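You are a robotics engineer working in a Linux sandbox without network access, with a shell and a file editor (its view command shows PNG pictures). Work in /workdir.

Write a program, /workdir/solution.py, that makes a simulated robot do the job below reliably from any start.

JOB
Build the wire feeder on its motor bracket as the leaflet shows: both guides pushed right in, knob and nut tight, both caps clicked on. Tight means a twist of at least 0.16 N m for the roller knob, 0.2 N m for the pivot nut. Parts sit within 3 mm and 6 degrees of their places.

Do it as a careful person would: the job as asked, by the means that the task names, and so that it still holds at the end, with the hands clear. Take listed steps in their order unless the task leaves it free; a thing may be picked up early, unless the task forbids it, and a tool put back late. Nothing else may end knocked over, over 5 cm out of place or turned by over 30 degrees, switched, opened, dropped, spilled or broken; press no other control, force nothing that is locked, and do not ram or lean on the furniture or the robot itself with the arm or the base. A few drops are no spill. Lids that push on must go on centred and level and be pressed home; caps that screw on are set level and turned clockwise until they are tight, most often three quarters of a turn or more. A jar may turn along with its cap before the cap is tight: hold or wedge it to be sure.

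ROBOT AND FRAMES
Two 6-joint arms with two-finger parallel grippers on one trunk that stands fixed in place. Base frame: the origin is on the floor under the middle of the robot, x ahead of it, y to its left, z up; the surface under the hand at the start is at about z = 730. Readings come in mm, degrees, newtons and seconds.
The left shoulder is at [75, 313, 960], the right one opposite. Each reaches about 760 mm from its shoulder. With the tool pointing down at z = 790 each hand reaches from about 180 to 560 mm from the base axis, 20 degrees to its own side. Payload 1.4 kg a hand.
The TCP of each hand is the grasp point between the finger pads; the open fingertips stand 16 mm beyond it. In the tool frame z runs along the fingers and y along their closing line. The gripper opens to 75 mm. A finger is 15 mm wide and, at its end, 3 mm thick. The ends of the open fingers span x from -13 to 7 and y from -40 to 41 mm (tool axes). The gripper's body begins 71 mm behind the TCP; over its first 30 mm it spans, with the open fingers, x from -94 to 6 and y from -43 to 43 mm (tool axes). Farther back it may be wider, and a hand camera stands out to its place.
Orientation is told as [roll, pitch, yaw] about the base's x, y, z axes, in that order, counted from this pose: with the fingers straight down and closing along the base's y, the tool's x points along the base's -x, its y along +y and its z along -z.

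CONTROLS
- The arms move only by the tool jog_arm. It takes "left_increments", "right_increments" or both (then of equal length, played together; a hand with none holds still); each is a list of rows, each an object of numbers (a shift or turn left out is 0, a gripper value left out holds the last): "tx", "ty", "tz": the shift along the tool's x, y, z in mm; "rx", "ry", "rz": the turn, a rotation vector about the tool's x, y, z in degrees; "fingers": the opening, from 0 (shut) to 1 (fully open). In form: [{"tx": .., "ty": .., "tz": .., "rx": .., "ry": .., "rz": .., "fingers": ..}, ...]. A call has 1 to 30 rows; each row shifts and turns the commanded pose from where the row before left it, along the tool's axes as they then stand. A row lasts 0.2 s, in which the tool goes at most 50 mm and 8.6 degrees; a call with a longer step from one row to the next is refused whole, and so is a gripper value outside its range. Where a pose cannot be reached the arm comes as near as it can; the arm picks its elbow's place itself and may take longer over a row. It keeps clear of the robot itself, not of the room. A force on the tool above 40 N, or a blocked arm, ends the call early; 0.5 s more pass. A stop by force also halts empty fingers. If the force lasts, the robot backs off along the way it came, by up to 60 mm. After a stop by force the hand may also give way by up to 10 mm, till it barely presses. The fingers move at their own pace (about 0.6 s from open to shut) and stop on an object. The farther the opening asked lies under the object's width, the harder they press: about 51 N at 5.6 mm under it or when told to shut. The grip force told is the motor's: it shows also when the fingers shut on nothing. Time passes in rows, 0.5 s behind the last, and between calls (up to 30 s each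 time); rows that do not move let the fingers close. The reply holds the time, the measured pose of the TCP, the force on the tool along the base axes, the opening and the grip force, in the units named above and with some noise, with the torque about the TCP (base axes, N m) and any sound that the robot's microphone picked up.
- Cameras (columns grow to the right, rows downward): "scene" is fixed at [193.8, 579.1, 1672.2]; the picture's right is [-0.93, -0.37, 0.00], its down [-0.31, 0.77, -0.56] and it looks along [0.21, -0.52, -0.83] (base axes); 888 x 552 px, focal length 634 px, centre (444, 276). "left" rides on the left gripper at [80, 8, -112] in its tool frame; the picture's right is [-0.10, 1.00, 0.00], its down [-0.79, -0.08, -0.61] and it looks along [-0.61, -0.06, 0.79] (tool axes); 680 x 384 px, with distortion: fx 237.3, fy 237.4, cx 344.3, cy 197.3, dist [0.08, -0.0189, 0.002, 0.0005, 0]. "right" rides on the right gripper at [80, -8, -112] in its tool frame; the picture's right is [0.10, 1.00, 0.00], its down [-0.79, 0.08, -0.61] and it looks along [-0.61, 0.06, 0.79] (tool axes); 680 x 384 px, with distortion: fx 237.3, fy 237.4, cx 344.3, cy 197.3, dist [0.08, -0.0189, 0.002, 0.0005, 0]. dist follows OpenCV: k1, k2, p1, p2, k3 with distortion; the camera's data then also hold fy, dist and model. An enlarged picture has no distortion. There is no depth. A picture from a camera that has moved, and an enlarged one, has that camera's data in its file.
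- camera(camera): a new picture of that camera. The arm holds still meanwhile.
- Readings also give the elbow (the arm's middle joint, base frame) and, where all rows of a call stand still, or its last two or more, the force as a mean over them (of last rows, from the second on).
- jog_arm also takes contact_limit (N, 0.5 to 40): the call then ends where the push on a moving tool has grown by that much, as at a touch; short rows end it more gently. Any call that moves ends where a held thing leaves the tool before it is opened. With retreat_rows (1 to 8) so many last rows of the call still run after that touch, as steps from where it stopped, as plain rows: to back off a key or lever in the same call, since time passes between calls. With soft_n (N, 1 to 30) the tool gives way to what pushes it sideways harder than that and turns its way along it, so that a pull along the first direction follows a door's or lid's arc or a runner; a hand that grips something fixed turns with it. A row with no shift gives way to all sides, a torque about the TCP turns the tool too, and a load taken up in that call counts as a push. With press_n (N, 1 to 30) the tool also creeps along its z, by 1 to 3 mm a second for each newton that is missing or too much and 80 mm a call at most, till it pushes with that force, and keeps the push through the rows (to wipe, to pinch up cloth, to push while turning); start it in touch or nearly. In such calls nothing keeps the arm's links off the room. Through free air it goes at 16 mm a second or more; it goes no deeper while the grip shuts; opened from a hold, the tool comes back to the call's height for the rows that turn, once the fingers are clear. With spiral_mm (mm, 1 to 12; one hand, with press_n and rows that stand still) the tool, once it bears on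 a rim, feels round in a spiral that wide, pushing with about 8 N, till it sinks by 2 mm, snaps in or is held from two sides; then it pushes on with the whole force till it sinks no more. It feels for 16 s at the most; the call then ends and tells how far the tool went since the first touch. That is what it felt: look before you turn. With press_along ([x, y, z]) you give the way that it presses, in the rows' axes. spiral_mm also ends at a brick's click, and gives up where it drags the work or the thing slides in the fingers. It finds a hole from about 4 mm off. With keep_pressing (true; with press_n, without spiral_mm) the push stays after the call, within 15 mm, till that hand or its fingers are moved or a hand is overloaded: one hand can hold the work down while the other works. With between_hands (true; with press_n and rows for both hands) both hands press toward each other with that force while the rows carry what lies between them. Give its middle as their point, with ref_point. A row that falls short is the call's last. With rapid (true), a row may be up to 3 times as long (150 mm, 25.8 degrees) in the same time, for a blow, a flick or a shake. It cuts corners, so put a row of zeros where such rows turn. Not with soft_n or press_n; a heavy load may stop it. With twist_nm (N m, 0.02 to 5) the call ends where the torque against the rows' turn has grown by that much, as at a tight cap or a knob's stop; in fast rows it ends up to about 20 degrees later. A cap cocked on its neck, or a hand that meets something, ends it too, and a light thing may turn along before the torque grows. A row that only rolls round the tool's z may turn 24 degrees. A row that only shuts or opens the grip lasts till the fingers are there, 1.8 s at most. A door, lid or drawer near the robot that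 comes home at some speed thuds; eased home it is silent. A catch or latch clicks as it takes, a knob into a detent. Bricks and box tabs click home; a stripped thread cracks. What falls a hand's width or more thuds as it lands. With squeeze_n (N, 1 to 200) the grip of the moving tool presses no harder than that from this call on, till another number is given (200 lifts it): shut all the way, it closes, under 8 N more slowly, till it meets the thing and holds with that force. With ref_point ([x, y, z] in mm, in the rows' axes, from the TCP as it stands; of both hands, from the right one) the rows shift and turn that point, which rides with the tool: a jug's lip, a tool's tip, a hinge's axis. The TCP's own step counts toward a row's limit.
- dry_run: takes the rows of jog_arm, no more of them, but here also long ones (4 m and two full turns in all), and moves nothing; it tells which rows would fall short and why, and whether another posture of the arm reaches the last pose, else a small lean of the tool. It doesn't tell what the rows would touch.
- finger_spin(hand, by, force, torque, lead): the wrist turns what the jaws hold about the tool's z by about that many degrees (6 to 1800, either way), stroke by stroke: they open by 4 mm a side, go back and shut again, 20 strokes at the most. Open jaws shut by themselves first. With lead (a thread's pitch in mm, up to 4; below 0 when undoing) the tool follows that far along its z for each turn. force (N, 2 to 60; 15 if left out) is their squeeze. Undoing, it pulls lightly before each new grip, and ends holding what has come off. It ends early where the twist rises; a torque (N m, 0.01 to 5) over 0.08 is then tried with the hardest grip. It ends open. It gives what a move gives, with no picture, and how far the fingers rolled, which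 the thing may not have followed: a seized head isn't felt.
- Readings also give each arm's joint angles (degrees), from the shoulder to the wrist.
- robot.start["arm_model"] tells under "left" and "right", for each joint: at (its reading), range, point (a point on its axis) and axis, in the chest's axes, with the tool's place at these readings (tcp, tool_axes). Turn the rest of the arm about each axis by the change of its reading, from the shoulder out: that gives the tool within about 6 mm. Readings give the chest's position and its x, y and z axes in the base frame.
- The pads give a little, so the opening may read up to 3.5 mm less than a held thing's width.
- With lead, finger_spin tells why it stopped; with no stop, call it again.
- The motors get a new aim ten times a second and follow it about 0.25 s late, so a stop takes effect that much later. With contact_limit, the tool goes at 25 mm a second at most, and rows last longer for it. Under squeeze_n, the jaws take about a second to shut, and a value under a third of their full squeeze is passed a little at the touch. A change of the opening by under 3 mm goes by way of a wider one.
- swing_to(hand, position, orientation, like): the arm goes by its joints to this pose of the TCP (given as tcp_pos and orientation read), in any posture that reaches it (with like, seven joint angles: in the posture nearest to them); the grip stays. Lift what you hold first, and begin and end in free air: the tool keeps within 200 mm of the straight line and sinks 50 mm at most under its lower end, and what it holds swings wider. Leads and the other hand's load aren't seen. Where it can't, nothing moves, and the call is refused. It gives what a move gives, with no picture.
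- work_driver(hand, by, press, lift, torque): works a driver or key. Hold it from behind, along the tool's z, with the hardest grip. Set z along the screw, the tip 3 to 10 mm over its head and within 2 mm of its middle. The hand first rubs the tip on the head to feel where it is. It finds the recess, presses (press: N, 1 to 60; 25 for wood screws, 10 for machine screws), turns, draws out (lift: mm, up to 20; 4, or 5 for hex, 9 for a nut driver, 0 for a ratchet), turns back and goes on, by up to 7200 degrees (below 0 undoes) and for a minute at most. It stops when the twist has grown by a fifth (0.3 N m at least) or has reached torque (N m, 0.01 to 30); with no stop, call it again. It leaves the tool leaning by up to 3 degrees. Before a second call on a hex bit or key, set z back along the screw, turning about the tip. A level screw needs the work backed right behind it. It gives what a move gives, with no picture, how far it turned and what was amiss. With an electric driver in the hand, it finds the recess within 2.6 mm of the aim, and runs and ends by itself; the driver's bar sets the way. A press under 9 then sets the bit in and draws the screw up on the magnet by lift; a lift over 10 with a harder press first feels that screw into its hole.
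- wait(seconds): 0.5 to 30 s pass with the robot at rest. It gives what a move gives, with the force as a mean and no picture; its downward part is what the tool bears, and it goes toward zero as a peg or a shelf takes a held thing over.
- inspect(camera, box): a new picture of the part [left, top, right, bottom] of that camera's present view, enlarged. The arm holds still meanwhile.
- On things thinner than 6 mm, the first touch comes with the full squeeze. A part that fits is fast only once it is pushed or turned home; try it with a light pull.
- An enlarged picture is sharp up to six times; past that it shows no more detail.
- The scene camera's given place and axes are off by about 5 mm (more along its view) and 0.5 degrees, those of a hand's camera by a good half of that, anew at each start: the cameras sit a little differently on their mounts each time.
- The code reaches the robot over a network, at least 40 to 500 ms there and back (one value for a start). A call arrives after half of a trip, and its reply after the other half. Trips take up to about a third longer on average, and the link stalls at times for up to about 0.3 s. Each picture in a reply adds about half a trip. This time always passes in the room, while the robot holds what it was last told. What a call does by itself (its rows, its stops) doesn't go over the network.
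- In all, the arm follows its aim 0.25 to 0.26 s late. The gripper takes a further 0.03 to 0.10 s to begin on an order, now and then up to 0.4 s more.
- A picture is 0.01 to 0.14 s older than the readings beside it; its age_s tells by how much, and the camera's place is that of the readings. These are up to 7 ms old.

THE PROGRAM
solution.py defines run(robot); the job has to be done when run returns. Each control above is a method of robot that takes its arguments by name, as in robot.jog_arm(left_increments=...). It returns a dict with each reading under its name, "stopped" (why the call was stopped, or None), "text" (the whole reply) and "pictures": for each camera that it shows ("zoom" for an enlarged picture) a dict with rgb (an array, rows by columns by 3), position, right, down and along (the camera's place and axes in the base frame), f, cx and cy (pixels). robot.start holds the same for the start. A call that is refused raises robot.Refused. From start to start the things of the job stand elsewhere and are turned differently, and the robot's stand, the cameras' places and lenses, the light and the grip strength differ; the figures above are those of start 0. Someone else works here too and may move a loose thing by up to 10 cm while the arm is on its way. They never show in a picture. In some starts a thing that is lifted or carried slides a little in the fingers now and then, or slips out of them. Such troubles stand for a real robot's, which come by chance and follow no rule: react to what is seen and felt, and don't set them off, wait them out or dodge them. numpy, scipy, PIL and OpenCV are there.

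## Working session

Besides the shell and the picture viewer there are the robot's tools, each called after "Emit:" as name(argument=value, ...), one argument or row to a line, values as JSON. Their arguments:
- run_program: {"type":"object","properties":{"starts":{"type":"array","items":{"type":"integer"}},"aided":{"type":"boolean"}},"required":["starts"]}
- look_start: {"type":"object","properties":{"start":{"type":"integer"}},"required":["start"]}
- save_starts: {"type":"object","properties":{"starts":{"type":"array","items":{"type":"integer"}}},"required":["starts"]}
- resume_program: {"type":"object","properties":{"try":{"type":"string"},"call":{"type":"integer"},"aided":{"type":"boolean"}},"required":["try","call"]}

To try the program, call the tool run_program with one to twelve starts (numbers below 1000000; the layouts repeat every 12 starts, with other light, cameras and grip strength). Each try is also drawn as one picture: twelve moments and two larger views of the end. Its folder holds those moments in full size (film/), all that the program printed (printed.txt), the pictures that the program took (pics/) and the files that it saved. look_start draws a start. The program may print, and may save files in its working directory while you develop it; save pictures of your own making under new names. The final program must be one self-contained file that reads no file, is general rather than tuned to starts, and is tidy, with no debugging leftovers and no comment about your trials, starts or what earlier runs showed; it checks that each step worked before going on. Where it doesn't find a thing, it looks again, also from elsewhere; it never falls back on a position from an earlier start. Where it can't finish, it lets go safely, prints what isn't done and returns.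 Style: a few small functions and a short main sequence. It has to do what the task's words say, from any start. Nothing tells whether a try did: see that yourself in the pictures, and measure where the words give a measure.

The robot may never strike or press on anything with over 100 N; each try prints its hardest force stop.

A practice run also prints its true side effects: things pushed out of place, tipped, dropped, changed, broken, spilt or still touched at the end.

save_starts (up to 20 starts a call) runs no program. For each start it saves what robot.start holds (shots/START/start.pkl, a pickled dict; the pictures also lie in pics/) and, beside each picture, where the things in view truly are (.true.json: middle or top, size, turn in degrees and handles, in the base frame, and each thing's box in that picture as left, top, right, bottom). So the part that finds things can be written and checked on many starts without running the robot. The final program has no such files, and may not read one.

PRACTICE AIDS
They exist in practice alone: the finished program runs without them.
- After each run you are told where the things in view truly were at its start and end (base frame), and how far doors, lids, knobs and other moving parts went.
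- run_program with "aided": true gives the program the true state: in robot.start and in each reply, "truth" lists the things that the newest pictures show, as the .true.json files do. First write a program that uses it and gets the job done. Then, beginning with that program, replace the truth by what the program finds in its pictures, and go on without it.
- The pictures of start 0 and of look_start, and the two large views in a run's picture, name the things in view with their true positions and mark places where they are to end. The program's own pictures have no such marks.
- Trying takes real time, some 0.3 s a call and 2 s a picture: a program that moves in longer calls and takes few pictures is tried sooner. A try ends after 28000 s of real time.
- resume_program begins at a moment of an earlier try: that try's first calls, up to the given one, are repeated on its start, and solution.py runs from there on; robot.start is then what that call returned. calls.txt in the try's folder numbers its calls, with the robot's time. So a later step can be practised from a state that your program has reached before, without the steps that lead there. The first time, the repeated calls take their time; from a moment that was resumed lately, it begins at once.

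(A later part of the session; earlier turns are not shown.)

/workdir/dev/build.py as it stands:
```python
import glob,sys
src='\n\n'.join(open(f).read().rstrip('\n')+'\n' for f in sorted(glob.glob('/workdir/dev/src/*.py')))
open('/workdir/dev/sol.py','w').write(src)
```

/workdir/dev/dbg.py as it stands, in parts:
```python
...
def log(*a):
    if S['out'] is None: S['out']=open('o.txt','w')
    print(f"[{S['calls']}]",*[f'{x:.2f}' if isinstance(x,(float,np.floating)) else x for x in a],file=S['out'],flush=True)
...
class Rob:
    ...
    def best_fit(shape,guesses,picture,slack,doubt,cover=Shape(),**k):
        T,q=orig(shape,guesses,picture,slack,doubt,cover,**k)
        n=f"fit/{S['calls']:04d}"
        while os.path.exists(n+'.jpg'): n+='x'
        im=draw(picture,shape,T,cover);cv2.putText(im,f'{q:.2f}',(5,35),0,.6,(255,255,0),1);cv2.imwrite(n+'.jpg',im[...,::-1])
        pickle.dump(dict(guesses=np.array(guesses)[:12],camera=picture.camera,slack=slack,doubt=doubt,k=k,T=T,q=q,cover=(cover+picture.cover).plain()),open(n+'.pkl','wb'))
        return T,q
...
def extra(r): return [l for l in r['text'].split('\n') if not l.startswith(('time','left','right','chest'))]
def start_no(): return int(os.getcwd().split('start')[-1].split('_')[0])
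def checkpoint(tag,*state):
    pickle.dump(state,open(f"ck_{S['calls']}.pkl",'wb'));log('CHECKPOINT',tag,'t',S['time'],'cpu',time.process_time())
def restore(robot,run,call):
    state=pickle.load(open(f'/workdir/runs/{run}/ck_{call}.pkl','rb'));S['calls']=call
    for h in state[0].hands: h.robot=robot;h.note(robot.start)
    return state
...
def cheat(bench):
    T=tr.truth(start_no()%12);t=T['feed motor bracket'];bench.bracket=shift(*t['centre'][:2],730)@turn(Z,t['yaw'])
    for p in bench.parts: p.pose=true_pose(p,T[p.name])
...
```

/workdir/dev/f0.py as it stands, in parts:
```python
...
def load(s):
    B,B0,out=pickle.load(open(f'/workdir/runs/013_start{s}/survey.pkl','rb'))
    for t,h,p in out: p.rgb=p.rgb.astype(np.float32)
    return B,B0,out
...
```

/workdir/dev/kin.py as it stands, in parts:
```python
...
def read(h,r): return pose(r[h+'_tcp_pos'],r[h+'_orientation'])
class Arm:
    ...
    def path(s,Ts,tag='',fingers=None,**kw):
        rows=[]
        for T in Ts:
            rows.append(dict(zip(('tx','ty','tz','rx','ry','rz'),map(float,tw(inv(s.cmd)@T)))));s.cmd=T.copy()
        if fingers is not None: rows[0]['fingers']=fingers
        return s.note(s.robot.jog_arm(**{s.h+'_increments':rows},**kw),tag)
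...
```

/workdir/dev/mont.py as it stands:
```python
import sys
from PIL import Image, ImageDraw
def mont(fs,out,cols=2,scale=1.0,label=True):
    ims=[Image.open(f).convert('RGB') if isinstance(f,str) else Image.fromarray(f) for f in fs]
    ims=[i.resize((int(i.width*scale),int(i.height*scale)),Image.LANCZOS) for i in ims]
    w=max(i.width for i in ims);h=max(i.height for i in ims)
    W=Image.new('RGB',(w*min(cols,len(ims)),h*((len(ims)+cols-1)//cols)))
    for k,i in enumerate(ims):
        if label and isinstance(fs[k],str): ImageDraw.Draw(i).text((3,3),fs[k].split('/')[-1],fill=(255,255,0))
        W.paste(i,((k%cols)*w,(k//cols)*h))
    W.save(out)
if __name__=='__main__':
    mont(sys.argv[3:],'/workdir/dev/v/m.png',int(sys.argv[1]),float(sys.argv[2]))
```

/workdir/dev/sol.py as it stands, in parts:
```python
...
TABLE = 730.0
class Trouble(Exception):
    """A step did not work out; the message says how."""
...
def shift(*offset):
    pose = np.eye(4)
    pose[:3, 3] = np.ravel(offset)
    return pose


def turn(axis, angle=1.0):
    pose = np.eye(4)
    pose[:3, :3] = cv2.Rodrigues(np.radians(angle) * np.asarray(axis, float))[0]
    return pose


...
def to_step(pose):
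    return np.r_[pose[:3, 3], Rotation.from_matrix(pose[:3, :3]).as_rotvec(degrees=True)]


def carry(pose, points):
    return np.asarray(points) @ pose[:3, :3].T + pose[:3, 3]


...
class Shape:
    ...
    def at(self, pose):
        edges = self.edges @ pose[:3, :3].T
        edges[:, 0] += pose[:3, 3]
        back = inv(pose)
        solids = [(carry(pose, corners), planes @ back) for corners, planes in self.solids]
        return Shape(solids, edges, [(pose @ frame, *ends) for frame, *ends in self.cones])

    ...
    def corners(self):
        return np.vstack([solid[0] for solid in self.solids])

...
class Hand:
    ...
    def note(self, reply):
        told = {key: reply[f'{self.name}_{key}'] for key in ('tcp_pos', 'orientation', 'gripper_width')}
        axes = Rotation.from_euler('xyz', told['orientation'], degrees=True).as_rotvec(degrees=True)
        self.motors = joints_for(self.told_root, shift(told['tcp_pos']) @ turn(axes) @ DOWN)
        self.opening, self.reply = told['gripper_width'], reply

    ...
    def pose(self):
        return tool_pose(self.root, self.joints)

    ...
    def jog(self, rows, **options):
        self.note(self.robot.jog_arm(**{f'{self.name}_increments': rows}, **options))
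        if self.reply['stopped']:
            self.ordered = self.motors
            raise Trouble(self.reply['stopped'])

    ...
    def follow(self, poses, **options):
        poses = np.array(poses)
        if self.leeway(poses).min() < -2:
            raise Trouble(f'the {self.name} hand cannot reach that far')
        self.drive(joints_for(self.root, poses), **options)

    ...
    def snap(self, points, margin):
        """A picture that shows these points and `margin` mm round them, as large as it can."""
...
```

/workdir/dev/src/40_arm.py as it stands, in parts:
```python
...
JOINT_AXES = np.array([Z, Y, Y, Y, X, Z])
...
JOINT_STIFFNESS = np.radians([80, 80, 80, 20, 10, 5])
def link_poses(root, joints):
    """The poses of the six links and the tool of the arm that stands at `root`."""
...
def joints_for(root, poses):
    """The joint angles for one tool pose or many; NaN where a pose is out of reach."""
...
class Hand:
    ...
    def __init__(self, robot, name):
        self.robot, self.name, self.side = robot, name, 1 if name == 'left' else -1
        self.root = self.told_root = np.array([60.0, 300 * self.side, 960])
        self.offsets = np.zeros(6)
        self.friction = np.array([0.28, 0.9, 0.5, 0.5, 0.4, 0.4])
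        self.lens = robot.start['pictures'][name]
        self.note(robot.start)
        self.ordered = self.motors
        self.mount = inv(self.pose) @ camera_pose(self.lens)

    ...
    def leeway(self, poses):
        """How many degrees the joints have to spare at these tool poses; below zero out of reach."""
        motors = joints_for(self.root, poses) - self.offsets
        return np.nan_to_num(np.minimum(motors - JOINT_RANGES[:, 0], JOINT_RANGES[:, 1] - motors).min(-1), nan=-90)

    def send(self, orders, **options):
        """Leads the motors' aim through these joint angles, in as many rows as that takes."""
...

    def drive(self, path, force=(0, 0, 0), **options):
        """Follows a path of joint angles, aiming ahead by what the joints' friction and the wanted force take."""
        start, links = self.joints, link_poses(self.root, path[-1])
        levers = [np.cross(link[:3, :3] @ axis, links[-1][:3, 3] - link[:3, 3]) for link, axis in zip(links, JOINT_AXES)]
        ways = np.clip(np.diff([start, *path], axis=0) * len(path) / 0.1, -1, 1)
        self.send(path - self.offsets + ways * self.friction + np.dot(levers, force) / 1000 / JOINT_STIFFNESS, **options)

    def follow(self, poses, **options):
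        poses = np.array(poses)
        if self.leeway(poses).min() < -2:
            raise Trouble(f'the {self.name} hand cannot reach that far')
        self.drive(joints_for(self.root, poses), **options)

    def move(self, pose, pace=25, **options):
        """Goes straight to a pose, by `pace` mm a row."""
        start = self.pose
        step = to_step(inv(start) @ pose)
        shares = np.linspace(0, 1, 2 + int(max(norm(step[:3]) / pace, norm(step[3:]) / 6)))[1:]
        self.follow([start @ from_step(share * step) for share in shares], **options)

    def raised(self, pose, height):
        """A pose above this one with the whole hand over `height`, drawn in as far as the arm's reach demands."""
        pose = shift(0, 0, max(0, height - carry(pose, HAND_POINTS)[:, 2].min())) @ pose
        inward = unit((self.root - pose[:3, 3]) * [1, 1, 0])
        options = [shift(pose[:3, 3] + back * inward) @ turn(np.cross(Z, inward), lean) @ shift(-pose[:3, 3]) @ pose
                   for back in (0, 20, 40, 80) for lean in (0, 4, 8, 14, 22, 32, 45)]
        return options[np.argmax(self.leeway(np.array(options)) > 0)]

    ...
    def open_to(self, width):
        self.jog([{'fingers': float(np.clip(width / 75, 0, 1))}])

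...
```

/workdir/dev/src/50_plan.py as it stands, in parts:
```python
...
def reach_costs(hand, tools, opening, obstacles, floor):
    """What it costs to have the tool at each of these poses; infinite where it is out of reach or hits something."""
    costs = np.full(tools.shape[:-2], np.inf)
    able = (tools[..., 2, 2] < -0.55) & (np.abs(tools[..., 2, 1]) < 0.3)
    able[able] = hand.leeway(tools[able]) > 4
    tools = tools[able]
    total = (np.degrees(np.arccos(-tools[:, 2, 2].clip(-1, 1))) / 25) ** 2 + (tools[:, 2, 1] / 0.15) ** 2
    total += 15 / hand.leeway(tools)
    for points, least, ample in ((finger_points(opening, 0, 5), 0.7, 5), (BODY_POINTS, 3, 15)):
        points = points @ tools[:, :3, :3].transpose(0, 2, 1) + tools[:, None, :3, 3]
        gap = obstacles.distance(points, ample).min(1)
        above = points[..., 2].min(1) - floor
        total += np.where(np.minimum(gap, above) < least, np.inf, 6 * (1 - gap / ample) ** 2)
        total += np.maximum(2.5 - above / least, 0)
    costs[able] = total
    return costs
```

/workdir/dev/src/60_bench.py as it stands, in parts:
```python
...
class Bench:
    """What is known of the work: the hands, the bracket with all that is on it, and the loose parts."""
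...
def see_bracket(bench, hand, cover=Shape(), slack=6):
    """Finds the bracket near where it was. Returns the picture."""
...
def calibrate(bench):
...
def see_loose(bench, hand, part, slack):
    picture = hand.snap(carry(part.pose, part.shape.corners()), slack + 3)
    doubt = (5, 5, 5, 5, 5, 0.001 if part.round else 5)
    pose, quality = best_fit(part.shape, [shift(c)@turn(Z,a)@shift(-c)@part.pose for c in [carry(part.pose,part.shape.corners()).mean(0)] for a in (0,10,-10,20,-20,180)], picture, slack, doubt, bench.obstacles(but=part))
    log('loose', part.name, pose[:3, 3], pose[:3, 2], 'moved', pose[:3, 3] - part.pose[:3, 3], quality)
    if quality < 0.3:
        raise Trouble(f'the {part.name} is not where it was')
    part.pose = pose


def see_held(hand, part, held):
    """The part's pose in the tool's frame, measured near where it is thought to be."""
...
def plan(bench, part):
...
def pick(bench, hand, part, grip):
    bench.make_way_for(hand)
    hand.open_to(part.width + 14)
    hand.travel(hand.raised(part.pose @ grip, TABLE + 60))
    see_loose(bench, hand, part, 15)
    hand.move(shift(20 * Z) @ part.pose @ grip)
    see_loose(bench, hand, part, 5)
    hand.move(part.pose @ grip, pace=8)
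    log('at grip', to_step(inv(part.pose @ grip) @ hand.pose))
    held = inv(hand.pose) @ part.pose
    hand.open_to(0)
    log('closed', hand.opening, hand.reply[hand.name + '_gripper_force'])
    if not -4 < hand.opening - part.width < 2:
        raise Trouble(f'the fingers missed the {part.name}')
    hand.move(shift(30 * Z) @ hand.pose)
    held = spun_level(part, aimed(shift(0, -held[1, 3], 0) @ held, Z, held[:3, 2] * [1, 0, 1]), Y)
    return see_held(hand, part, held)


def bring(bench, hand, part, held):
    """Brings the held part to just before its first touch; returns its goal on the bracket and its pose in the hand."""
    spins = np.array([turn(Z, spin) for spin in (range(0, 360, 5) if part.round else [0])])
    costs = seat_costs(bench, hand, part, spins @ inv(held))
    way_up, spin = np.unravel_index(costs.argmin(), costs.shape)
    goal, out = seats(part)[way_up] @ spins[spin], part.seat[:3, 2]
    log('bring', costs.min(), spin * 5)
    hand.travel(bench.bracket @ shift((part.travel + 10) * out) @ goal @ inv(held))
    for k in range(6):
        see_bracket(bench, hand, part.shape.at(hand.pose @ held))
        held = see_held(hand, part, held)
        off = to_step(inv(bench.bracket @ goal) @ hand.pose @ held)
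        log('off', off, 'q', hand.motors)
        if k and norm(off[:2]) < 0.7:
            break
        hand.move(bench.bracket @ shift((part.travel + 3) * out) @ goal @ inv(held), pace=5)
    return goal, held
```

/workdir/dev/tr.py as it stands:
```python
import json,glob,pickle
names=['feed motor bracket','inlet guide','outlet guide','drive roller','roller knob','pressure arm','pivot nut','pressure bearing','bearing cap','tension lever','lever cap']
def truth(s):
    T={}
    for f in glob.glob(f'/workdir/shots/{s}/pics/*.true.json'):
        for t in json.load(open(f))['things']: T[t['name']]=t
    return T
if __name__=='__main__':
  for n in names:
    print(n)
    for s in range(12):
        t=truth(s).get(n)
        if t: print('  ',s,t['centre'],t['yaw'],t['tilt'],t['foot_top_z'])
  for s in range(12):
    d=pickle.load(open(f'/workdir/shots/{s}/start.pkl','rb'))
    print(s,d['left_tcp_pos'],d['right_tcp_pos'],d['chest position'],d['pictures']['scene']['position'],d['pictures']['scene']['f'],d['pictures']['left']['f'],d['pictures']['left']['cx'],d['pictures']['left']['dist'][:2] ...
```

View /workdir/dev/v/m.png

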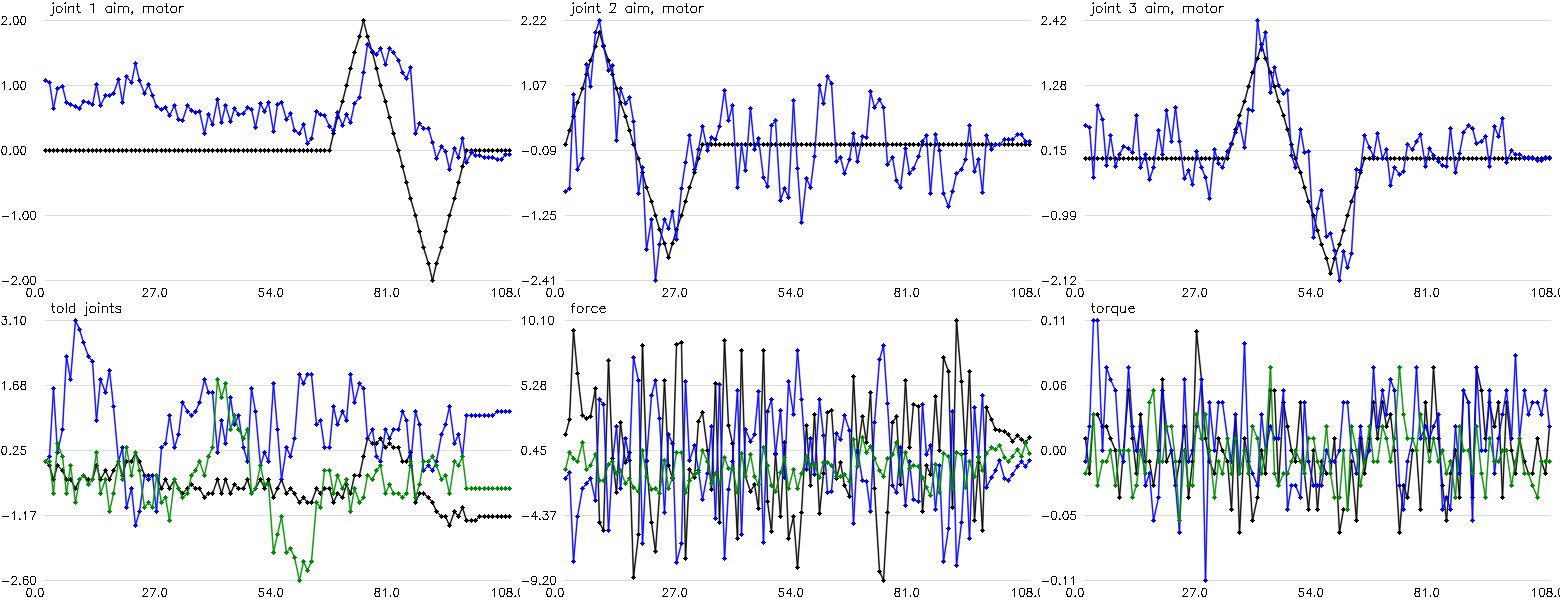

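```bash
cd /workdir/dev
python3 - <<'E'
p='src/40_arm.py';s=open(p).read()
s=s.replace("self.friction = np.array([0.28, 0.9, 0.5, 0.5, 0.4, 0.4])","self.friction, self.sag = np.array([0.22, 0.85, 0.35, 0.4, 0.35, 0.35]), np.zeros(6)")
a=s.index("    def drive");b=s.index("    def follow")
s=s[:a]+'''    def drive(self, path, force=None, **options):
        """Follows a path of joint angles, aiming ahead by what friction, sag and the wanted force take.

        Moves through free air (with no force given) refine what is known of friction and sag.
        """
        ways = np.clip(np.diff([self.joints, *path], axis=0) * len(path) / 0.1, -1, 1)
        orders = path - self.offsets + self.sag + ways * self.friction
        if force is not None:
            links = link_poses(self.root, path[-1])
            levers = [np.cross(link[:3, :3] @ axis, (links[-1] - link)[:3, 3]) for link, axis in zip(links, JOINT_AXES)]
            orders += np.dot(levers, force) / 1000 / JOINT_STIFFNESS
        self.send(orders, **options)
        if force is None:
            short = np.clip(path[-1] - self.joints, -0.5, 0.5)
            self.sag = np.clip(self.sag + 0.3 * short, -1, 1)
            self.friction = np.clip(self.friction + 0.1 * short * ways[-1], 0.1, 1.5)

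'''+s[b:]
open(p,'w').write(s)
p='src/50_plan.py';s=open(p).read()
s=s.replace("    total += 15 / hand.leeway(tools)\n","    total += 15 / hand.leeway(tools) + (60 / joints_for(hand.root, tools)[:, 2]) ** 3\n")
open(p,'w').write(s)
p='src/60_bench.py';s=open(p).read()
a=s.index("    for k in range(6):\n        see_bracket")
s=s[:a]+'''    return goal


def insert(bench, hand, part, held, goal, end):
    """Feeds the held part onto its seat, looking after each step, until it is `end` mm short of it."""
    nose = part.shape.corners()[:, 2].min() * Z
    last, stuck = np.inf, 0
    for _ in range(30):
        see_bracket(bench, hand, part.shape.at(hand.pose @ held))
        held = see_held(hand, part, held)
        seat = bench.bracket @ part.seat
        off = inv(seat) @ hand.pose @ held @ inv(goal) @ part.seat
        *aside, height = carry(off, nose) - nose
        stuck = stuck + 1 if abs(last - height) < 1 and height < part.travel + 2 else 0
        last = height
        log('off', np.array(aside), height, to_step(off)[3:], stuck, hand.reply[hand.name + '_force'], hand.reply.get('sound'))
        if height < end:
            return held
        step = 5 if height < part.travel + 6 else height - part.travel - 3
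        force = seat[:3, :3] @ [*np.clip(np.multiply(aside, -0.5 * stuck), -2, 2), -2.5 * stuck]
        target = seat @ shift(0, 0, max(height - step, -1)) @ inv(part.seat) @ goal @ inv(held)
        hand.move(target, pace=2.5, force=force if height - step < part.travel + 2 else None)
        if stuck > 8:
            break
    raise Trouble(f'the {part.name} does not go on')


def release(hand, part):
    hand.move(hand.pose, force=np.zeros(3))
    hand.open_to(part.width + 8)
    hand.move(hand.raised(hand.pose, TABLE + 125))
'''
open(p,'w').write(s)
E
python3 build.py
cat > /workdir/solution.py <<'E'
import sys; sys.path.insert(0,'/workdir/dev')
from dbg import *
@guarded
def run(robot):
    b=Bench(robot);cheat(b);calibrate(b);checkpoint('cal',b)
    for p in b.parts[1:4]:
        h,g=plan(b,p);held=pick(b,h,p,g)
        goal=bring(b,h,p,held);checkpoint('brought',b,h,held,goal)
        try: held=insert(b,h,p,held,goal,7 if p.torque else .8)
        except Trouble as e: log(e)
        checkpoint('pushed',b,h,held,goal);log(h.friction,h.sag)
        if p.torque: break
        release(h,p);b.mounted.append(p);p.pose=None
E
```

```text
(no output)
```

Emit:
run_program(
  starts=[2,6],
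)

```text
start 2: the program ran to its end; ended at 66 s after 29 calls; force stops 0; side effects: none; picture: runs/017_start2/film.png
truly, at the start (base frame, mm): feed motor bracket middle [404.0, -28.0, 781.0], turned -102.0 degrees; drive roller middle [572.0, 2.0, 736.0], turned -159.0 degrees; inlet guide middle [566.0, 283.0, 736.0], turned -154.0 degrees; outlet guide middle [383.0, -188.0, 736.0], turned -143.0 degrees; pressure arm middle [222.0, 230.0, 744.0], turned -31.0 degrees; pressure bearing middle [286.0, -161.0, 734.0], turned 139.0 degrees; tension lever middle [249.0, -405.0, 738.0], turned -161.0 degrees; roller knob middle [337.0, 140.0, 748.0], turned -90.0 degrees; pivot nut middle [440.0, 120.0, 747.0], turned 38.0 degrees; bearing cap middle [258.0, -306.0, 746.0], turned -8.0 degrees; lever cap middle [356.0, -337.0, 746.0], turned 100.0 degrees; roller parts board middle [410.0, 180.0, 742.0], turned -90.0 degrees; lever parts board middle [359.0, -324.0, 742.0], turned -82.0 degrees
truly, at the end (base frame, mm): feed motor bracket middle [404.0, -28.0, 781.0], turned -102.0 degrees; drive roller middle [572.0, 2.0, 736.0], turned -159.0 degrees; inlet guide middle [566.0, 283.0, 736.0], turned -154.0 degrees; outlet guide middle [383.0, -188.0, 736.0], turned -143.0 degrees; pressure arm middle [222.0, 230.0, 744.0], turned -31.0 degrees; pressure bearing middle [286.0, -161.0, 734.0], turned 139.0 degrees; tension lever middle [249.0, -405.0, 738.0], turned -161.0 degrees; roller knob middle [337.0, 140.0, 748.0], turned -90.0 degrees; pivot nut middle [440.0, 120.0, 747.0], turned 38.0 degrees; bearing cap middle [258.0, -306.0, 746.0], turned -8.0 degrees; lever cap middle [356.0, -337.0, 746.0], turned 100.0 degrees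; wire feeder leaflet middle [736.0, -87.0, 863.0], turned -85.0 degrees; lever parts board middle [359.0, -324.0, 742.0], turned -82.0 degrees; roller parts board middle [410.0, 180.0, 742.0], turned -90.0 degrees
truly, parts that move: castor wheel turns from 0 (shut) to 360 (open) degrees: -0.1 at the start, -0.1 to -0.1 on the way, -0.1 at the end; castor fork turns from 0 (shut) to 360 (open) degrees: -1.6 at the start, -1.6 to -1.6 on the way, -1.6 at the end

start 6: the program ran to its end; ended at 70 s after 32 calls; force stops 0; side effects: none; picture: runs/017_start6/film.png
truly, at the start (base frame, mm): feed motor bracket middle [422.0, -55.0, 781.0], turned -45.0 degrees; drive roller middle [542.0, 298.0, 736.0], turned 126.0 degrees; inlet guide middle [515.0, 224.0, 746.0], turned 109.0 degrees; outlet guide middle [422.0, -286.0, 746.0], turned 177.0 degrees; pressure arm middle [318.0, 245.0, 744.0], turned -128.0 degrees; pressure bearing middle [537.0, -262.0, 744.0], turned -88.0 degrees; tension lever middle [563.0, -206.0, 738.0], turned 80.0 degrees; roller knob middle [374.0, 107.0, 748.0], turned -13.0 degrees; pivot nut middle [549.0, 168.0, 747.0], turned -165.0 degrees; bearing cap middle [299.0, -346.0, 736.0], turned 138.0 degrees; lever cap middle [485.0, -461.0, 736.0], turned -177.0 degrees; roller parts board middle [466.0, 166.0, 742.0], turned -89.0 degrees; locking peg middle [322.0, -664.0, 747.0], turned -90.0 degrees; castor wheel middle [425.0, -601.0, 746.0], turned to -0.1 degrees (shut 0.0, open 360.0); castor bag middle [433.0, -628.0, 751.0]; castor fork middle [433.0, -620.0, 750.0], turned to -1.6 degrees (shut 0.0, open 360.0)
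truly, at the end (base frame, mm): feed motor bracket middle [422.0, -55.0, 781.0], turned -45.0 degrees; drive roller middle [542.0, 298.0, 736.0], turned 126.0 degrees; inlet guide middle [515.0, 224.0, 746.0], turned 109.0 degrees; outlet guide middle [422.0, -286.0, 746.0], turned 177.0 degrees; pressure arm middle [318.0, 245.0, 744.0], turned -128.0 degrees; pressure bearing middle [537.0, -262.0, 744.0], turned -88.0 degrees; tension lever middle [563.0, -206.0, 738.0], turned 80.0 degrees; roller knob middle [374.0, 107.0, 748.0], turned -13.0 degrees; pivot nut middle [549.0, 168.0, 747.0], turned -165.0 degrees; bearing cap middle [299.0, -346.0, 736.0], turned 138.0 degrees; lever cap middle [485.0, -461.0, 736.0], turned -177.0 degrees; lever parts board middle [460.0, -300.0, 742.0], turned -90.0 degrees; base castor middle [577.0, -582.0, 755.0], turned 8.0 degrees; castor bag middle [433.0, -628.0, 751.0]; wire feeder leaflet middle [773.0, -118.0, 863.0], turned -96.0 degrees; castor bag middle [588.0, -626.0, 750.0]
truly, parts that move: castor wheel turns from 0 (shut) to 360 (open) degrees: -0.1 at the start, -0.1 to -0.1 on the way, -0.1 at the end; castor fork turns from 0 (shut) to 360 (open) degrees: -1.6 at the start, -1.6 to -1.6 on the way, -1.6 at the end
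```

```bash
cd /workdir/runs; for s in 2 6; do grep -v '\] offsets\|\] bracket\|\] held\|\] mount' 017_start$s/o.txt; done
```

```text
[29] CHECKPOINT cal t 65.40 cpu 7.32
[29] Traceback (most recent call last):
  File "/workdir/dev/dbg.py", line 65, in run
    try: f(Rob(robot))
         ~^^^^^^^^^^^^
  File "solution.py", line 7, in run
    h,g=plan(b,p);held=pick(b,h,p,g)
        ~~~~^^^^^
  File "/workdir/dev/sol.py", line 937, in plan
    log('plan', part.name, best[0], best[1].name, SPINS[best[3][0]], TILTS[best[3][1]], best[3][2])
                                    ~~~~^^^
IndexError: tuple index out of range

[29] END t 65.40 cpu 7.38
[28] CHECKPOINT cal t 58.90 cpu 6.07
[28] plan outlet guide 3.47 right 0 -90.00 4
[32] loose outlet guide [ 415.24 -287.77  742.47] [-1.    0.06  0.07] moved [-17.69  -1.19  -4.68] 0.67
[32] Traceback (most recent call last):
  File "/workdir/dev/dbg.py", line 65, in run
    try: f(Rob(robot))
         ~^^^^^^^^^^^^
  File "solution.py", line 7, in run
    h,g=plan(b,p);held=pick(b,h,p,g)
                       ~~~~^^^^^^^^^
  File "/workdir/dev/sol.py", line 946, in pick
    hand.move(shift(20 * Z) @ part.pose @ grip)
    ~~~~~~~~~^^^^^^^^^^^^^^^^^^^^^^^^^^^^^^^^^^
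  File "/workdir/dev/sol.py", line 685, in move
    self.follow([start @ from_step(share * step) for share in shares], **options)
    ~~~~~~~~~~~^^^^^^^^^^^^^^^^^^^^^^^^^^^^^^^^^^^^^^^^^^^^^^^^^^^^^^^^^^^^^^^^^^
  File "/workdir/dev/sol.py", line 677, in follow
    raise Trouble(f'the {self.name} hand cannot reach that far')
sol.Trouble: the right hand cannot reach that far

[32] END t 69.20 cpu 6.29
```

```bash
cat > /workdir/solution.py <<'E'
import sys; sys.path.insert(0,'/workdir/dev')
from dbg import *
@guarded
def run(robot):
    s=start_no();b,=restore(robot,f'017_start{s}',{2:29,6:28}[s])
    for p in b.parts[2:4]:
        h,g=plan(b,p);held=pick(b,h,p,g)
        goal=bring(b,h,p,held);checkpoint('brought',b,h,held,goal)
        try: held=insert(b,h,p,held,goal,7 if p.torque else .8)
        except Trouble as e: log(e)
        checkpoint('pushed',b,h,held,goal);log(h.friction,h.sag)
        if p.torque: break
        release(h,p);b.mounted.append(p);p.pose=None
E
```

```text
(no output)
```

Emit:
resume_program(
  try="017_start2",
  call=29,
)

```text
start 2: the program ran to its end; ended at 71 s after 3 calls; force stops 0; side effects: none; picture: runs/018_start2/film.png
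truly, at the start (base frame, mm): feed motor bracket middle [404.0, -28.0, 781.0], turned -102.0 degrees; drive roller middle [572.0, 2.0, 736.0], turned -159.0 degrees; inlet guide middle [566.0, 283.0, 736.0], turned -154.0 degrees; outlet guide middle [383.0, -188.0, 736.0], turned -143.0 degrees; pressure arm middle [222.0, 230.0, 744.0], turned -31.0 degrees; pressure bearing middle [286.0, -161.0, 734.0], turned 139.0 degrees; tension lever middle [249.0, -405.0, 738.0], turned -161.0 degrees; roller knob middle [337.0, 140.0, 748.0], turned -90.0 degrees; pivot nut middle [440.0, 120.0, 747.0], turned 38.0 degrees; bearing cap middle [258.0, -306.0, 746.0], turned -8.0 degrees; lever cap middle [356.0, -337.0, 746.0], turned 100.0 degrees; roller parts board middle [410.0, 180.0, 742.0], turned -90.0 degrees; lever parts board middle [359.0, -324.0, 742.0], turned -82.0 degrees
truly, at the end (base frame, mm): feed motor bracket middle [404.0, -28.0, 781.0], turned -102.0 degrees; drive roller middle [572.0, 2.0, 736.0], turned -159.0 degrees; inlet guide middle [566.0, 283.0, 736.0], turned -154.0 degrees; outlet guide middle [383.0, -188.0, 736.0], turned -143.0 degrees; pressure arm middle [222.0, 230.0, 744.0], turned -31.0 degrees; pressure bearing middle [286.0, -161.0, 734.0], turned 139.0 degrees; tension lever middle [249.0, -405.0, 738.0], turned -161.0 degrees; roller knob middle [337.0, 140.0, 748.0], turned -90.0 degrees; pivot nut middle [440.0, 120.0, 747.0], turned 38.0 degrees; bearing cap middle [258.0, -306.0, 746.0], turned -8.0 degrees; lever cap middle [356.0, -337.0, 746.0], turned 100.0 degrees; wire feeder leaflet middle [736.0, -87.0, 863.0], turned -85.0 degrees; roller parts board middle [410.0, 180.0, 742.0], turned -90.0 degrees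; lever parts board middle [359.0, -324.0, 742.0], turned -82.0 degrees
truly, parts that move: castor wheel turns from 0 (shut) to 360 (open) degrees: -0.1 at the start, -0.1 to -0.1 on the way, -0.1 at the end; castor fork turns from 0 (shut) to 360 (open) degrees: -1.6 at the start, -1.6 to -1.6 on the way, -1.6 at the end
```

```bash
cd /workdir/runs; grep -v '\] offsets\|\] bracket\|\] held\|\] mount' 018*/o.txt
```

```text
[29] plan drive roller 8.64 right 225 -30.00 8
[32] loose drive roller [575.85   5.32 731.05] [-0.  0.  1.] moved [3.85 3.32 1.05] 0.82
[32] Traceback (most recent call last):
  File "/workdir/dev/dbg.py", line 65, in run
    try: f(Rob(robot))
         ~^^^^^^^^^^^^
  File "solution.py", line 7, in run
    h,g=plan(b,p);held=pick(b,h,p,g)
                       ~~~~^^^^^^^^^
  File "/workdir/dev/sol.py", line 946, in pick
    hand.move(shift(20 * Z) @ part.pose @ grip)
    ~~~~~~~~~^^^^^^^^^^^^^^^^^^^^^^^^^^^^^^^^^^
  File "/workdir/dev/sol.py", line 685, in move
    self.follow([start @ from_step(share * step) for share in shares], **options)
    ~~~~~~~~~~~^^^^^^^^^^^^^^^^^^^^^^^^^^^^^^^^^^^^^^^^^^^^^^^^^^^^^^^^^^^^^^^^^^
  File "/workdir/dev/sol.py", line 677, in follow
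    raise Trouble(f'the {self.name} hand cannot reach that far')
sol.Trouble: the right hand cannot reach that far

[32] END t 70.80 cpu 0.75
```

```bash
cd /workdir/dev; sed -i 's/    hand.move(shift(20 \* Z) @ part.pose @ grip)/    hand.move(hand.raised(shift(20 * Z) @ part.pose @ grip, TABLE))/; s/    hand.move(shift(30 \* Z) @ hand.pose)/    hand.move(hand.raised(shift(30 * Z) @ hand.pose, TABLE))/' src/60_bench.py; python3 build.py
```

```text
(no output)
```

Emit:
resume_program(
  try="017_start2",
  call=29,
)

```text
start 2: the program ran to its end; ended at 73 s after 5 calls; force stops 0; side effects: none; picture: runs/019_start2/film.png
truly, at the start (base frame, mm): feed motor bracket middle [404.0, -28.0, 781.0], turned -102.0 degrees; drive roller middle [572.0, 2.0, 736.0], turned -159.0 degrees; inlet guide middle [566.0, 283.0, 736.0], turned -154.0 degrees; outlet guide middle [383.0, -188.0, 736.0], turned -143.0 degrees; pressure arm middle [222.0, 230.0, 744.0], turned -31.0 degrees; pressure bearing middle [286.0, -161.0, 734.0], turned 139.0 degrees; tension lever middle [249.0, -405.0, 738.0], turned -161.0 degrees; roller knob middle [337.0, 140.0, 748.0], turned -90.0 degrees; pivot nut middle [440.0, 120.0, 747.0], turned 38.0 degrees; bearing cap middle [258.0, -306.0, 746.0], turned -8.0 degrees; lever cap middle [356.0, -337.0, 746.0], turned 100.0 degrees; roller parts board middle [410.0, 180.0, 742.0], turned -90.0 degrees; lever parts board middle [359.0, -324.0, 742.0], turned -82.0 degrees
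truly, at the end (base frame, mm): feed motor bracket middle [404.0, -28.0, 781.0], turned -102.0 degrees; drive roller middle [572.0, 2.0, 736.0], turned -159.0 degrees; inlet guide middle [566.0, 283.0, 736.0], turned -154.0 degrees; outlet guide middle [383.0, -188.0, 736.0], turned -143.0 degrees; pressure arm middle [222.0, 230.0, 744.0], turned -31.0 degrees; pressure bearing middle [286.0, -161.0, 734.0], turned 139.0 degrees; tension lever middle [249.0, -405.0, 738.0], turned -161.0 degrees; roller knob middle [337.0, 140.0, 748.0], turned -90.0 degrees; pivot nut middle [440.0, 120.0, 747.0], turned 38.0 degrees; bearing cap middle [258.0, -306.0, 746.0], turned -8.0 degrees; lever cap middle [356.0, -337.0, 746.0], turned 100.0 degrees; wire feeder leaflet middle [736.0, -87.0, 863.0], turned -85.0 degrees; roller parts board middle [410.0, 180.0, 742.0], turned -90.0 degrees; lever parts board middle [359.0, -324.0, 742.0], turned -82.0 degrees
```

```bash
cd /workdir/runs; grep -v '\] offsets\|\] bracket\|\] held\|\] mount' 019*/o.txt
```

```text
[29] plan drive roller 8.64 right 225 -30.00 8
[32] loose drive roller [576.73   4.07 730.98] [-0.  0.  1.] moved [4.73 2.07 0.98] 0.84
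[34] loose drive roller [576.     6.12 731.17] [-0.  0.  1.] moved [-0.73  2.05  0.2 ] 0.87
[34] Traceback (most recent call last):
  File "/workdir/dev/dbg.py", line 65, in run
    try: f(Rob(robot))
         ~^^^^^^^^^^^^
  File "solution.py", line 7, in run
    h,g=plan(b,p);held=pick(b,h,p,g)
                       ~~~~^^^^^^^^^
  File "/workdir/dev/sol.py", line 948, in pick
    hand.move(part.pose @ grip, pace=8)
    ~~~~~~~~~^^^^^^^^^^^^^^^^^^^^^^^^^^
  File "/workdir/dev/sol.py", line 685, in move
    self.follow([start @ from_step(share * step) for share in shares], **options)
    ~~~~~~~~~~~^^^^^^^^^^^^^^^^^^^^^^^^^^^^^^^^^^^^^^^^^^^^^^^^^^^^^^^^^^^^^^^^^^
  File "/workdir/dev/sol.py", line 677, in follow
    raise Trouble(f'the {self.name} hand cannot reach that far')
sol.Trouble: the right hand cannot reach that far

[34] END t 72.40 cpu 0.93
```

```bash
cd /workdir/dev; python3 - <<'E'
from dbg import *
import sol
sol.log=print
b,=pickle.load(open('../runs/017_start2/ck_29.pkl','rb'))
p=b.parts[2];h,g=plan(b,p)
for P in (p.pose,shift(4,4,1.2)@p.pose):
    print(joints_for(h.root,P@g),h.leeway(P@g),h.root,h.offsets)
for c in (32,34):
    T=pickle.load(open(f'../runs/019_start2/fit/{c:04d}.pkl','rb'))['T'];print(to_step(inv(p.pose)@T))
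E
```

```text
plan drive roller 8.635278450156722 right 225 -30.0 8
[27.81 70.71 48.52 36.36 18.01 34.27] 25.32660117387198 [  71.27 -297.42  962.36] [ 0.11 -0.13  1.19  1.15 -1.76 -0.69]
[27.98 72.68 44.26 38.6  17.94 34.1 ] 21.065076486053798 [  71.27 -297.42  962.36] [ 0.11 -0.13  1.19  1.15 -1.76 -0.69]
[-5.16 -0.24  0.98  0.08  0.1  -0.  ]
[-5.21 -2.42  1.17  0.11  0.03 20.  ]
```

```bash
cd /workdir/dev; python3 - <<'E'
p='src/60_bench.py';s=open(p).read()
a=s.index("[shift(c)@turn(Z,a)");b=s.index(", picture, slack, doubt, bench.obstacles")
s=s[:a]+'[part.pose]'+s[b:]
open(p,'w').write(s)
E
python3 build.py
```

```text
(no output)
```

Emit:
resume_program(
  try="017_start2",
  call=29,
)

```text
start 2: the program ran to its end; ended at 126 s after 52 calls; force stops 0; side effects: wf knob is still touched; picture: runs/020_start2/film.png
truly, at the start (base frame, mm): feed motor bracket middle [404.0, -28.0, 781.0], turned -102.0 degrees; drive roller middle [572.0, 2.0, 736.0], turned -159.0 degrees; inlet guide middle [566.0, 283.0, 736.0], turned -154.0 degrees; outlet guide middle [383.0, -188.0, 736.0], turned -143.0 degrees; pressure arm middle [222.0, 230.0, 744.0], turned -31.0 degrees; pressure bearing middle [286.0, -161.0, 734.0], turned 139.0 degrees; tension lever middle [249.0, -405.0, 738.0], turned -161.0 degrees; roller knob middle [337.0, 140.0, 748.0], turned -90.0 degrees; pivot nut middle [440.0, 120.0, 747.0], turned 38.0 degrees; bearing cap middle [258.0, -306.0, 746.0], turned -8.0 degrees; lever cap middle [356.0, -337.0, 746.0], turned 100.0 degrees; roller parts board middle [410.0, 180.0, 742.0], turned -90.0 degrees; lever parts board middle [359.0, -324.0, 742.0], turned -82.0 degrees
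truly, at the end (base frame, mm): feed motor bracket middle [404.0, -28.0, 781.0], turned -102.0 degrees; drive roller middle [368.0, -20.0, 808.0], turned -142.0 degrees; inlet guide middle [566.0, 283.0, 736.0], turned -154.0 degrees; outlet guide middle [383.0, -188.0, 736.0], turned -143.0 degrees; pressure arm middle [222.0, 230.0, 744.0], turned -31.0 degrees; pressure bearing middle [286.0, -161.0, 734.0], turned 139.0 degrees; tension lever middle [249.0, -405.0, 738.0], turned -161.0 degrees; roller knob middle [368.0, -20.0, 829.0], turned -76.0 degrees; pivot nut middle [440.0, 120.0, 747.0], turned 38.0 degrees; bearing cap middle [258.0, -306.0, 746.0], turned -8.0 degrees; lever cap middle [356.0, -337.0, 746.0], turned 100.0 degrees; roller parts board middle [410.0, 180.0, 742.0], turned -90.0 degrees; lever parts board middle [359.0, -324.0, 742.0], turned -82.0 degrees; castor wheel middle [375.0, -601.0, 746.0], turned to -0.1 degrees (shut 0.0, open 360.0); locking peg middle [272.0, -664.0, 747.0], turned -90.0 degrees; castor bag middle [383.0, -628.0, 751.0]
truly, parts that move: castor wheel turns from 0 (shut) to 360 (open) degrees: -0.1 at the start, -0.1 to -0.1 on the way, -0.1 at the end
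```

```bash
cd /workdir/runs; grep -v '\] offsets\|\] bracket\|\] held\|\] mount' 020*/o.txt
```

```text
[29] plan drive roller 8.64 right 225 -30.00 8
[32] loose drive roller [576.73   4.07 730.98] [-0.  0.  1.] moved [4.73 2.07 0.98] 0.84
[34] loose drive roller [575.46   6.23 730.63] [-0.  0.  1.] moved [-1.28  2.16 -0.34] 0.86
[35] at grip [-0.96  0.01 -0.62 -0.12 -0.15 -0.15]
[36] closed 28.00 52.90
[38] bring 1.87 185
[39] CHECKPOINT brought t 81.90 cpu 0.97
[41] off [5.19 1.56] 31.17 [-0.3  -0.63 -0.25] 0 [0.2, -0.3, 1.2] None
[44] off [ 2.27 -0.31] 22.75 [-0.31 -0.48 -0.03] 0 [-0.1, -0.7, 2.2] None
[47] off [ 0.48 -0.83] 14.67 [-0.14 -0.11  0.07] 0 [3.5, 2.6, 1.0] None
[50] off [-0.48  0.02] 10.97 [ 0.01 -0.01  0.09] 0 [1.2, -1.0, 1.5] None
[53] off [ 0.17 -0.34] 6.30 [-0.05 -0.01  0.07] 0 [1.4, -0.5, 1.3] None
[56] off [ 0.08 -0.33] 1.19 [0.01 0.05 0.08] 0 [0.3, 0.3, 1.5] None
[59] off [-0.35 -0.05] 0.21 [0.08 0.14 0.06] 1 [2.4, 0.6, 1.1] None
[59] CHECKPOINT pushed t 94.70 cpu 2.39
[59] [0.22 0.82 0.39 0.52 0.37 0.35] [ 0.17 -0.13 -0.16 -0.17  0.01 -0.06]
[62] plan roller knob 3.52 left 135 0.00 4
[66] loose roller knob [337.11 141.66 738.66] [0. 0. 1.] moved [ 0.11  1.66 -0.84] 0.64
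[68] loose roller knob [337.12 141.98 738.2 ] [0.02 0.   1.  ] moved [ 0.02  0.31 -0.45] 0.69
[69] at grip [ 0.79  0.81 -0.05 -0.21  0.02  0.06]
[70] closed 25.20 52.50
[72] bring 1.16 160
[73] CHECKPOINT brought t 120.40 cpu 3.02
[75] off [-2.13  0.48] 22.84 [-0.02 -0.11 -0.02] 0 [-0.2, -0.5, 1.4] None
[78] off [-0.28  0.74] 11.74 [0.1  0.22 0.44] 0 [0.3, 1.6, 2.0] None
[81] off [-0.15  0.18] 5.66 [-0.18 -0.52  0.28] 0 [3.2, -1.9, 2.6] None
[81] CHECKPOINT pushed t 125.00 cpu 3.59
[81] [0.22 0.83 0.42 0.52 0.34 0.31] [-0.08  0.1  -0.   -0.18  0.07  0.15]
[81] END t 125.00 cpu 3.59
```

```bash
cat > /workdir/solution.py <<'E'
import sys; sys.path.insert(0,'/workdir/dev')
from dbg import *
@guarded
def run(robot):
    s=start_no();b,h,held,goal=restore(robot,f'020_start{s}',81);p=b.parts[3]
    log(held)
    def look():
        see_bracket(b,h,p.shape.at(h.pose@held))
        pic=h.snap(carry(h.pose@held,p.shape.corners()),6)
        T,q=best_fit(p.shape,[b.bracket@p.seat@shift(0,0,3)],pic,6,(.3,.3,6,3,3,.001))
        log('knob',to_step(inv(b.bracket@p.seat)@T),q,'tool',to_step(inv(b.bracket@goal)@h.pose@held),h.motors)
    for k in range(4):
        r=robot.finger_spin(hand='left',by=720,force=30,torque=0.3,lead=1.0);h.note(r)
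        log(r['stopped'],extra(r),r['time'],r['left_force'],r['left_torque'],h.opening);look()
E
```

```text
(no output)
```

Emit:
resume_program(
  try="020_start2",
  call=81,
)

```text
start 2: the program ran to its end; ended at 196 s after 12 calls; force stops 0; side effects: wf base is still touched; picture: runs/021_start2/film.png
truly, at the start (base frame, mm): feed motor bracket middle [404.0, -28.0, 781.0], turned -102.0 degrees; drive roller middle [572.0, 2.0, 736.0], turned -159.0 degrees; inlet guide middle [566.0, 283.0, 736.0], turned -154.0 degrees; outlet guide middle [383.0, -188.0, 736.0], turned -143.0 degrees; pressure arm middle [222.0, 230.0, 744.0], turned -31.0 degrees; pressure bearing middle [286.0, -161.0, 734.0], turned 139.0 degrees; tension lever middle [249.0, -405.0, 738.0], turned -161.0 degrees; roller knob middle [337.0, 140.0, 748.0], turned -90.0 degrees; pivot nut middle [440.0, 120.0, 747.0], turned 38.0 degrees; bearing cap middle [258.0, -306.0, 746.0], turned -8.0 degrees; lever cap middle [356.0, -337.0, 746.0], turned 100.0 degrees; roller parts board middle [410.0, 180.0, 742.0], turned -90.0 degrees; lever parts board middle [359.0, -324.0, 742.0], turned -82.0 degrees
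truly, at the end (base frame, mm): feed motor bracket middle [404.0, -27.0, 781.0], turned -102.0 degrees; drive roller middle [369.0, -19.0, 808.0], turned -179.0 degrees; inlet guide middle [566.0, 283.0, 736.0], turned -154.0 degrees; outlet guide middle [383.0, -188.0, 736.0], turned -143.0 degrees; pressure arm middle [222.0, 230.0, 744.0], turned -31.0 degrees; pressure bearing middle [286.0, -161.0, 734.0], turned 139.0 degrees; tension lever middle [249.0, -405.0, 738.0], turned -161.0 degrees; roller knob middle [369.0, -19.0, 828.0], turned 85.0 degrees; pivot nut middle [440.0, 120.0, 747.0], turned 38.0 degrees; bearing cap middle [258.0, -306.0, 746.0], turned -8.0 degrees; lever cap middle [356.0, -337.0, 746.0], turned 100.0 degrees; roller parts board middle [410.0, 180.0, 742.0], turned -90.0 degrees; lever parts board middle [359.0, -324.0, 742.0], turned -82.0 degrees; castor wheel middle [375.0, -601.0, 746.0], turned to -0.1 degrees (shut 0.0, open 360.0); locking peg middle [272.0, -664.0, 747.0], turned -90.0 degrees; castor bag middle [383.0, -628.0, 751.0]
truly, parts that move: castor wheel turns from 0 (shut) to 360 (open) degrees: -0.1 at the start, -0.1 to -0.1 on the way, -0.1 at the end
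```

```bash
cd /workdir/runs; grep -v '\] offsets\|\] held\|\] mount' 021*/o.txt; python3 ../dev/mont.py 4 0.6 021*/fit/*.jpg
```

```text
[81] [[-1.   -0.   -0.01 -0.96]
 [ 0.    1.   -0.    0.03]
 [ 0.01 -0.   -1.   21.02]
 [ 0.    0.    0.    1.  ]]
[82] the arm has no room for the strokes ['fingers rolled: 203.0', 'strokes: 5', 'stopped: the arm has no room for the strokes'] 156.50 [1.1, -0.4, 0.6] [-0.07, -0.01, 0.02] 28.40
[83] bracket left [-0.6  -1.03  0.42 -0.2   0.39 -0.27] 0.72
[84] knob [ 0.42 -1.06  4.65 -0.88 -0.25 -0.  ] 0.80 tool [ -4.2    4.26  -7.2    1.17  -0.93 138.31] [ -50.2    43.69   78.75   62.14   -1.44 -117.66]
[85] the grip shut on nothing ['fingers rolled: 2.0', 'strokes: 2', 'stopped: the grip shut on nothing'] 188.80 [-1.2, 1.5, 0.7] [0.0, 0.07, -0.01] 0.00
[86] bracket left [-1.54  1.33  0.2   0.05 -0.1  -0.02] 0.69
[87] knob [ 0.35 -1.    4.88 -0.94 -0.36 -0.  ] 0.71 tool [-16.99  15.94 -22.01   2.66  -2.64 137.28] [ -51.47   44.42   80.79   60.64   -2.61 -117.43]
[88] the jaws are shut, and hold nothing ['fingers rolled: 0.0', 'strokes: 0', 'stopped: the jaws are shut, and hold nothing'] 191.80 [-0.8, 1.3, 0.0] [-0.04, -0.01, 0.01] 0.00
[89] bracket left [-0.06  0.02 -0.06  0.05  0.01 -0.01] 0.70
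[90] knob [ 0.36 -1.    4.86 -1.03 -0.48 -0.  ] 0.70 tool [-16.96  15.94 -22.01   2.71  -2.68 137.3 ] [ -51.46   44.41   80.83   60.6    -2.61 -117.44]
[91] the jaws are shut, and hold nothing ['fingers rolled: 0.0', 'strokes: 0', 'stopped: the jaws are shut, and hold nothing'] 194.80 [-0.4, 1.2, 1.3] [-0.06, -0.03, 0.0] 0.00
[92] bracket left [ 0.12  0.02 -0.01 -0.01 -0.02  0.02] 0.72
[93] knob [ 0.35 -1.    4.9  -1.04 -0.45 -0.  ] 0.70 tool [-16.95  15.96 -22.     2.68  -2.69 137.28] [ -51.47   44.43   80.8    60.62   -2.61 -117.43]
[93] END t 194.80 cpu 1.04
```

```bash
cat > /workdir/solution.py <<'E'
import sys; sys.path.insert(0,'/workdir/dev')
from dbg import *
@guarded
def run(robot):
    s=start_no();b,h,held,goal=restore(robot,f'020_start{s}',81);p=b.parts[3]
    def look():
        see_bracket(b,h,p.shape.at(h.pose@held))
        pic=h.snap(carry(h.pose@held,p.shape.corners()),6)
        T,q=best_fit(p.shape,[b.bracket@p.seat@shift(0,0,3)],pic,6,(.3,.3,6,3,3,.001))
        log('knob',to_step(inv(b.bracket@p.seat)@T),q,'tool',to_step(inv(b.bracket@goal)@h.pose@held),h.motors)
        return (inv(b.bracket@p.seat)@T)[2,3]
    sp=np.arange(-180,181,7.5);P=lambda a,z:b.bracket@goal@shift(0,0,z)@turn(Z,a)@inv(held)
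    ok=sp[h.leeway(np.array([P(a,5) for a in sp]))>5];log(ok)
    lo=hi=0
    while lo-7.5 in ok: lo-=7.5
    while hi+7.5 in ok: hi+=7.5
    z=look();a0=0;tight=False
    for k in range(10):
        h.jog([{'fingers':0}],squeeze_n=10);log('closed',h.opening,h.reply['left_gripper_force'])
        A=b.bracket@p.seat;T0=h.pose
        for part in np.array_split(np.arange(0,lo-a0,-7.5)[1:],2):
            try: h.follow([A@turn(Z,a)@inv(A)@T0 for a in part],force=-3*Z,twist_nm=.15)
            except Trouble as e: log(e);tight=True
            log('lag',h.ordered-h.motors,h.reply['left_force'],h.reply['left_torque'],extra(h.reply))
            if tight: break
        z=look()
        if tight: break
        h.move(h.pose,force=0*Z);h.open_to(p.width+8)
        h.follow([P(a,z) for a in np.arange(lo,hi+1,7.5)]);a0=hi;look()
    checkpoint('snug',b,h,held,goal)
    h.move(h.pose,force=0*Z);h.jog([{'fingers':0}],squeeze_n=200);log('closed',h.opening,h.reply['left_gripper_force'])
    A=b.bracket@p.seat;T0=h.pose
    for a in range(2,60,2):
        h.follow([A@turn(Z,-a)@inv(A)@T0],force=-1*Z)
        log(a,'lag',h.ordered-h.motors,h.reply['left_force'],h.reply['left_torque'],extra(h.reply))
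        if abs(h.reply['left_torque'][2])>.4: break
    look()
E
```

```text
(no output)
```

Emit:
resume_program(
  try="020_start2",
  call=81,
)

```text
start 2: the program ran to its end; ended at 361 s after 135 calls; force stops 0; side effects: wf knob is still touched; picture: runs/022_start2/film.png
truly, at the start (base frame, mm): feed motor bracket middle [404.0, -28.0, 781.0], turned -102.0 degrees; drive roller middle [572.0, 2.0, 736.0], turned -159.0 degrees; inlet guide middle [566.0, 283.0, 736.0], turned -154.0 degrees; outlet guide middle [383.0, -188.0, 736.0], turned -143.0 degrees; pressure arm middle [222.0, 230.0, 744.0], turned -31.0 degrees; pressure bearing middle [286.0, -161.0, 734.0], turned 139.0 degrees; tension lever middle [249.0, -405.0, 738.0], turned -161.0 degrees; roller knob middle [337.0, 140.0, 748.0], turned -90.0 degrees; pivot nut middle [440.0, 120.0, 747.0], turned 38.0 degrees; bearing cap middle [258.0, -306.0, 746.0], turned -8.0 degrees; lever cap middle [356.0, -337.0, 746.0], turned 100.0 degrees; roller parts board middle [410.0, 180.0, 742.0], turned -90.0 degrees; lever parts board middle [359.0, -324.0, 742.0], turned -82.0 degrees
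truly, at the end (base frame, mm): feed motor bracket middle [403.0, -27.0, 781.0], turned -102.0 degrees; drive roller middle [368.0, -20.0, 808.0], turned -142.0 degrees; inlet guide middle [566.0, 283.0, 736.0], turned -154.0 degrees; outlet guide middle [383.0, -188.0, 736.0], turned -143.0 degrees; pressure arm middle [222.0, 230.0, 744.0], turned -31.0 degrees; pressure bearing middle [286.0, -161.0, 734.0], turned 139.0 degrees; tension lever middle [249.0, -405.0, 738.0], turned -161.0 degrees; roller knob middle [368.0, -20.0, 824.0], turned -122.0 degrees; pivot nut middle [440.0, 120.0, 747.0], turned 38.0 degrees; bearing cap middle [258.0, -306.0, 746.0], turned -8.0 degrees; lever cap middle [356.0, -337.0, 746.0], turned 100.0 degrees; roller parts board middle [410.0, 180.0, 742.0], turned -90.0 degrees; lever parts board middle [359.0, -324.0, 742.0], turned -82.0 degrees; castor wheel middle [375.0, -601.0, 746.0], turned to -0.1 degrees (shut 0.0, open 360.0); locking peg middle [272.0, -664.0, 747.0], turned -90.0 degrees; castor bag middle [383.0, -628.0, 751.0]
truly, parts that move: castor wheel turns from 0 (shut) to 360 (open) degrees: -0.1 at the start, -0.1 to -0.1 on the way, -0.1 at the end
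```

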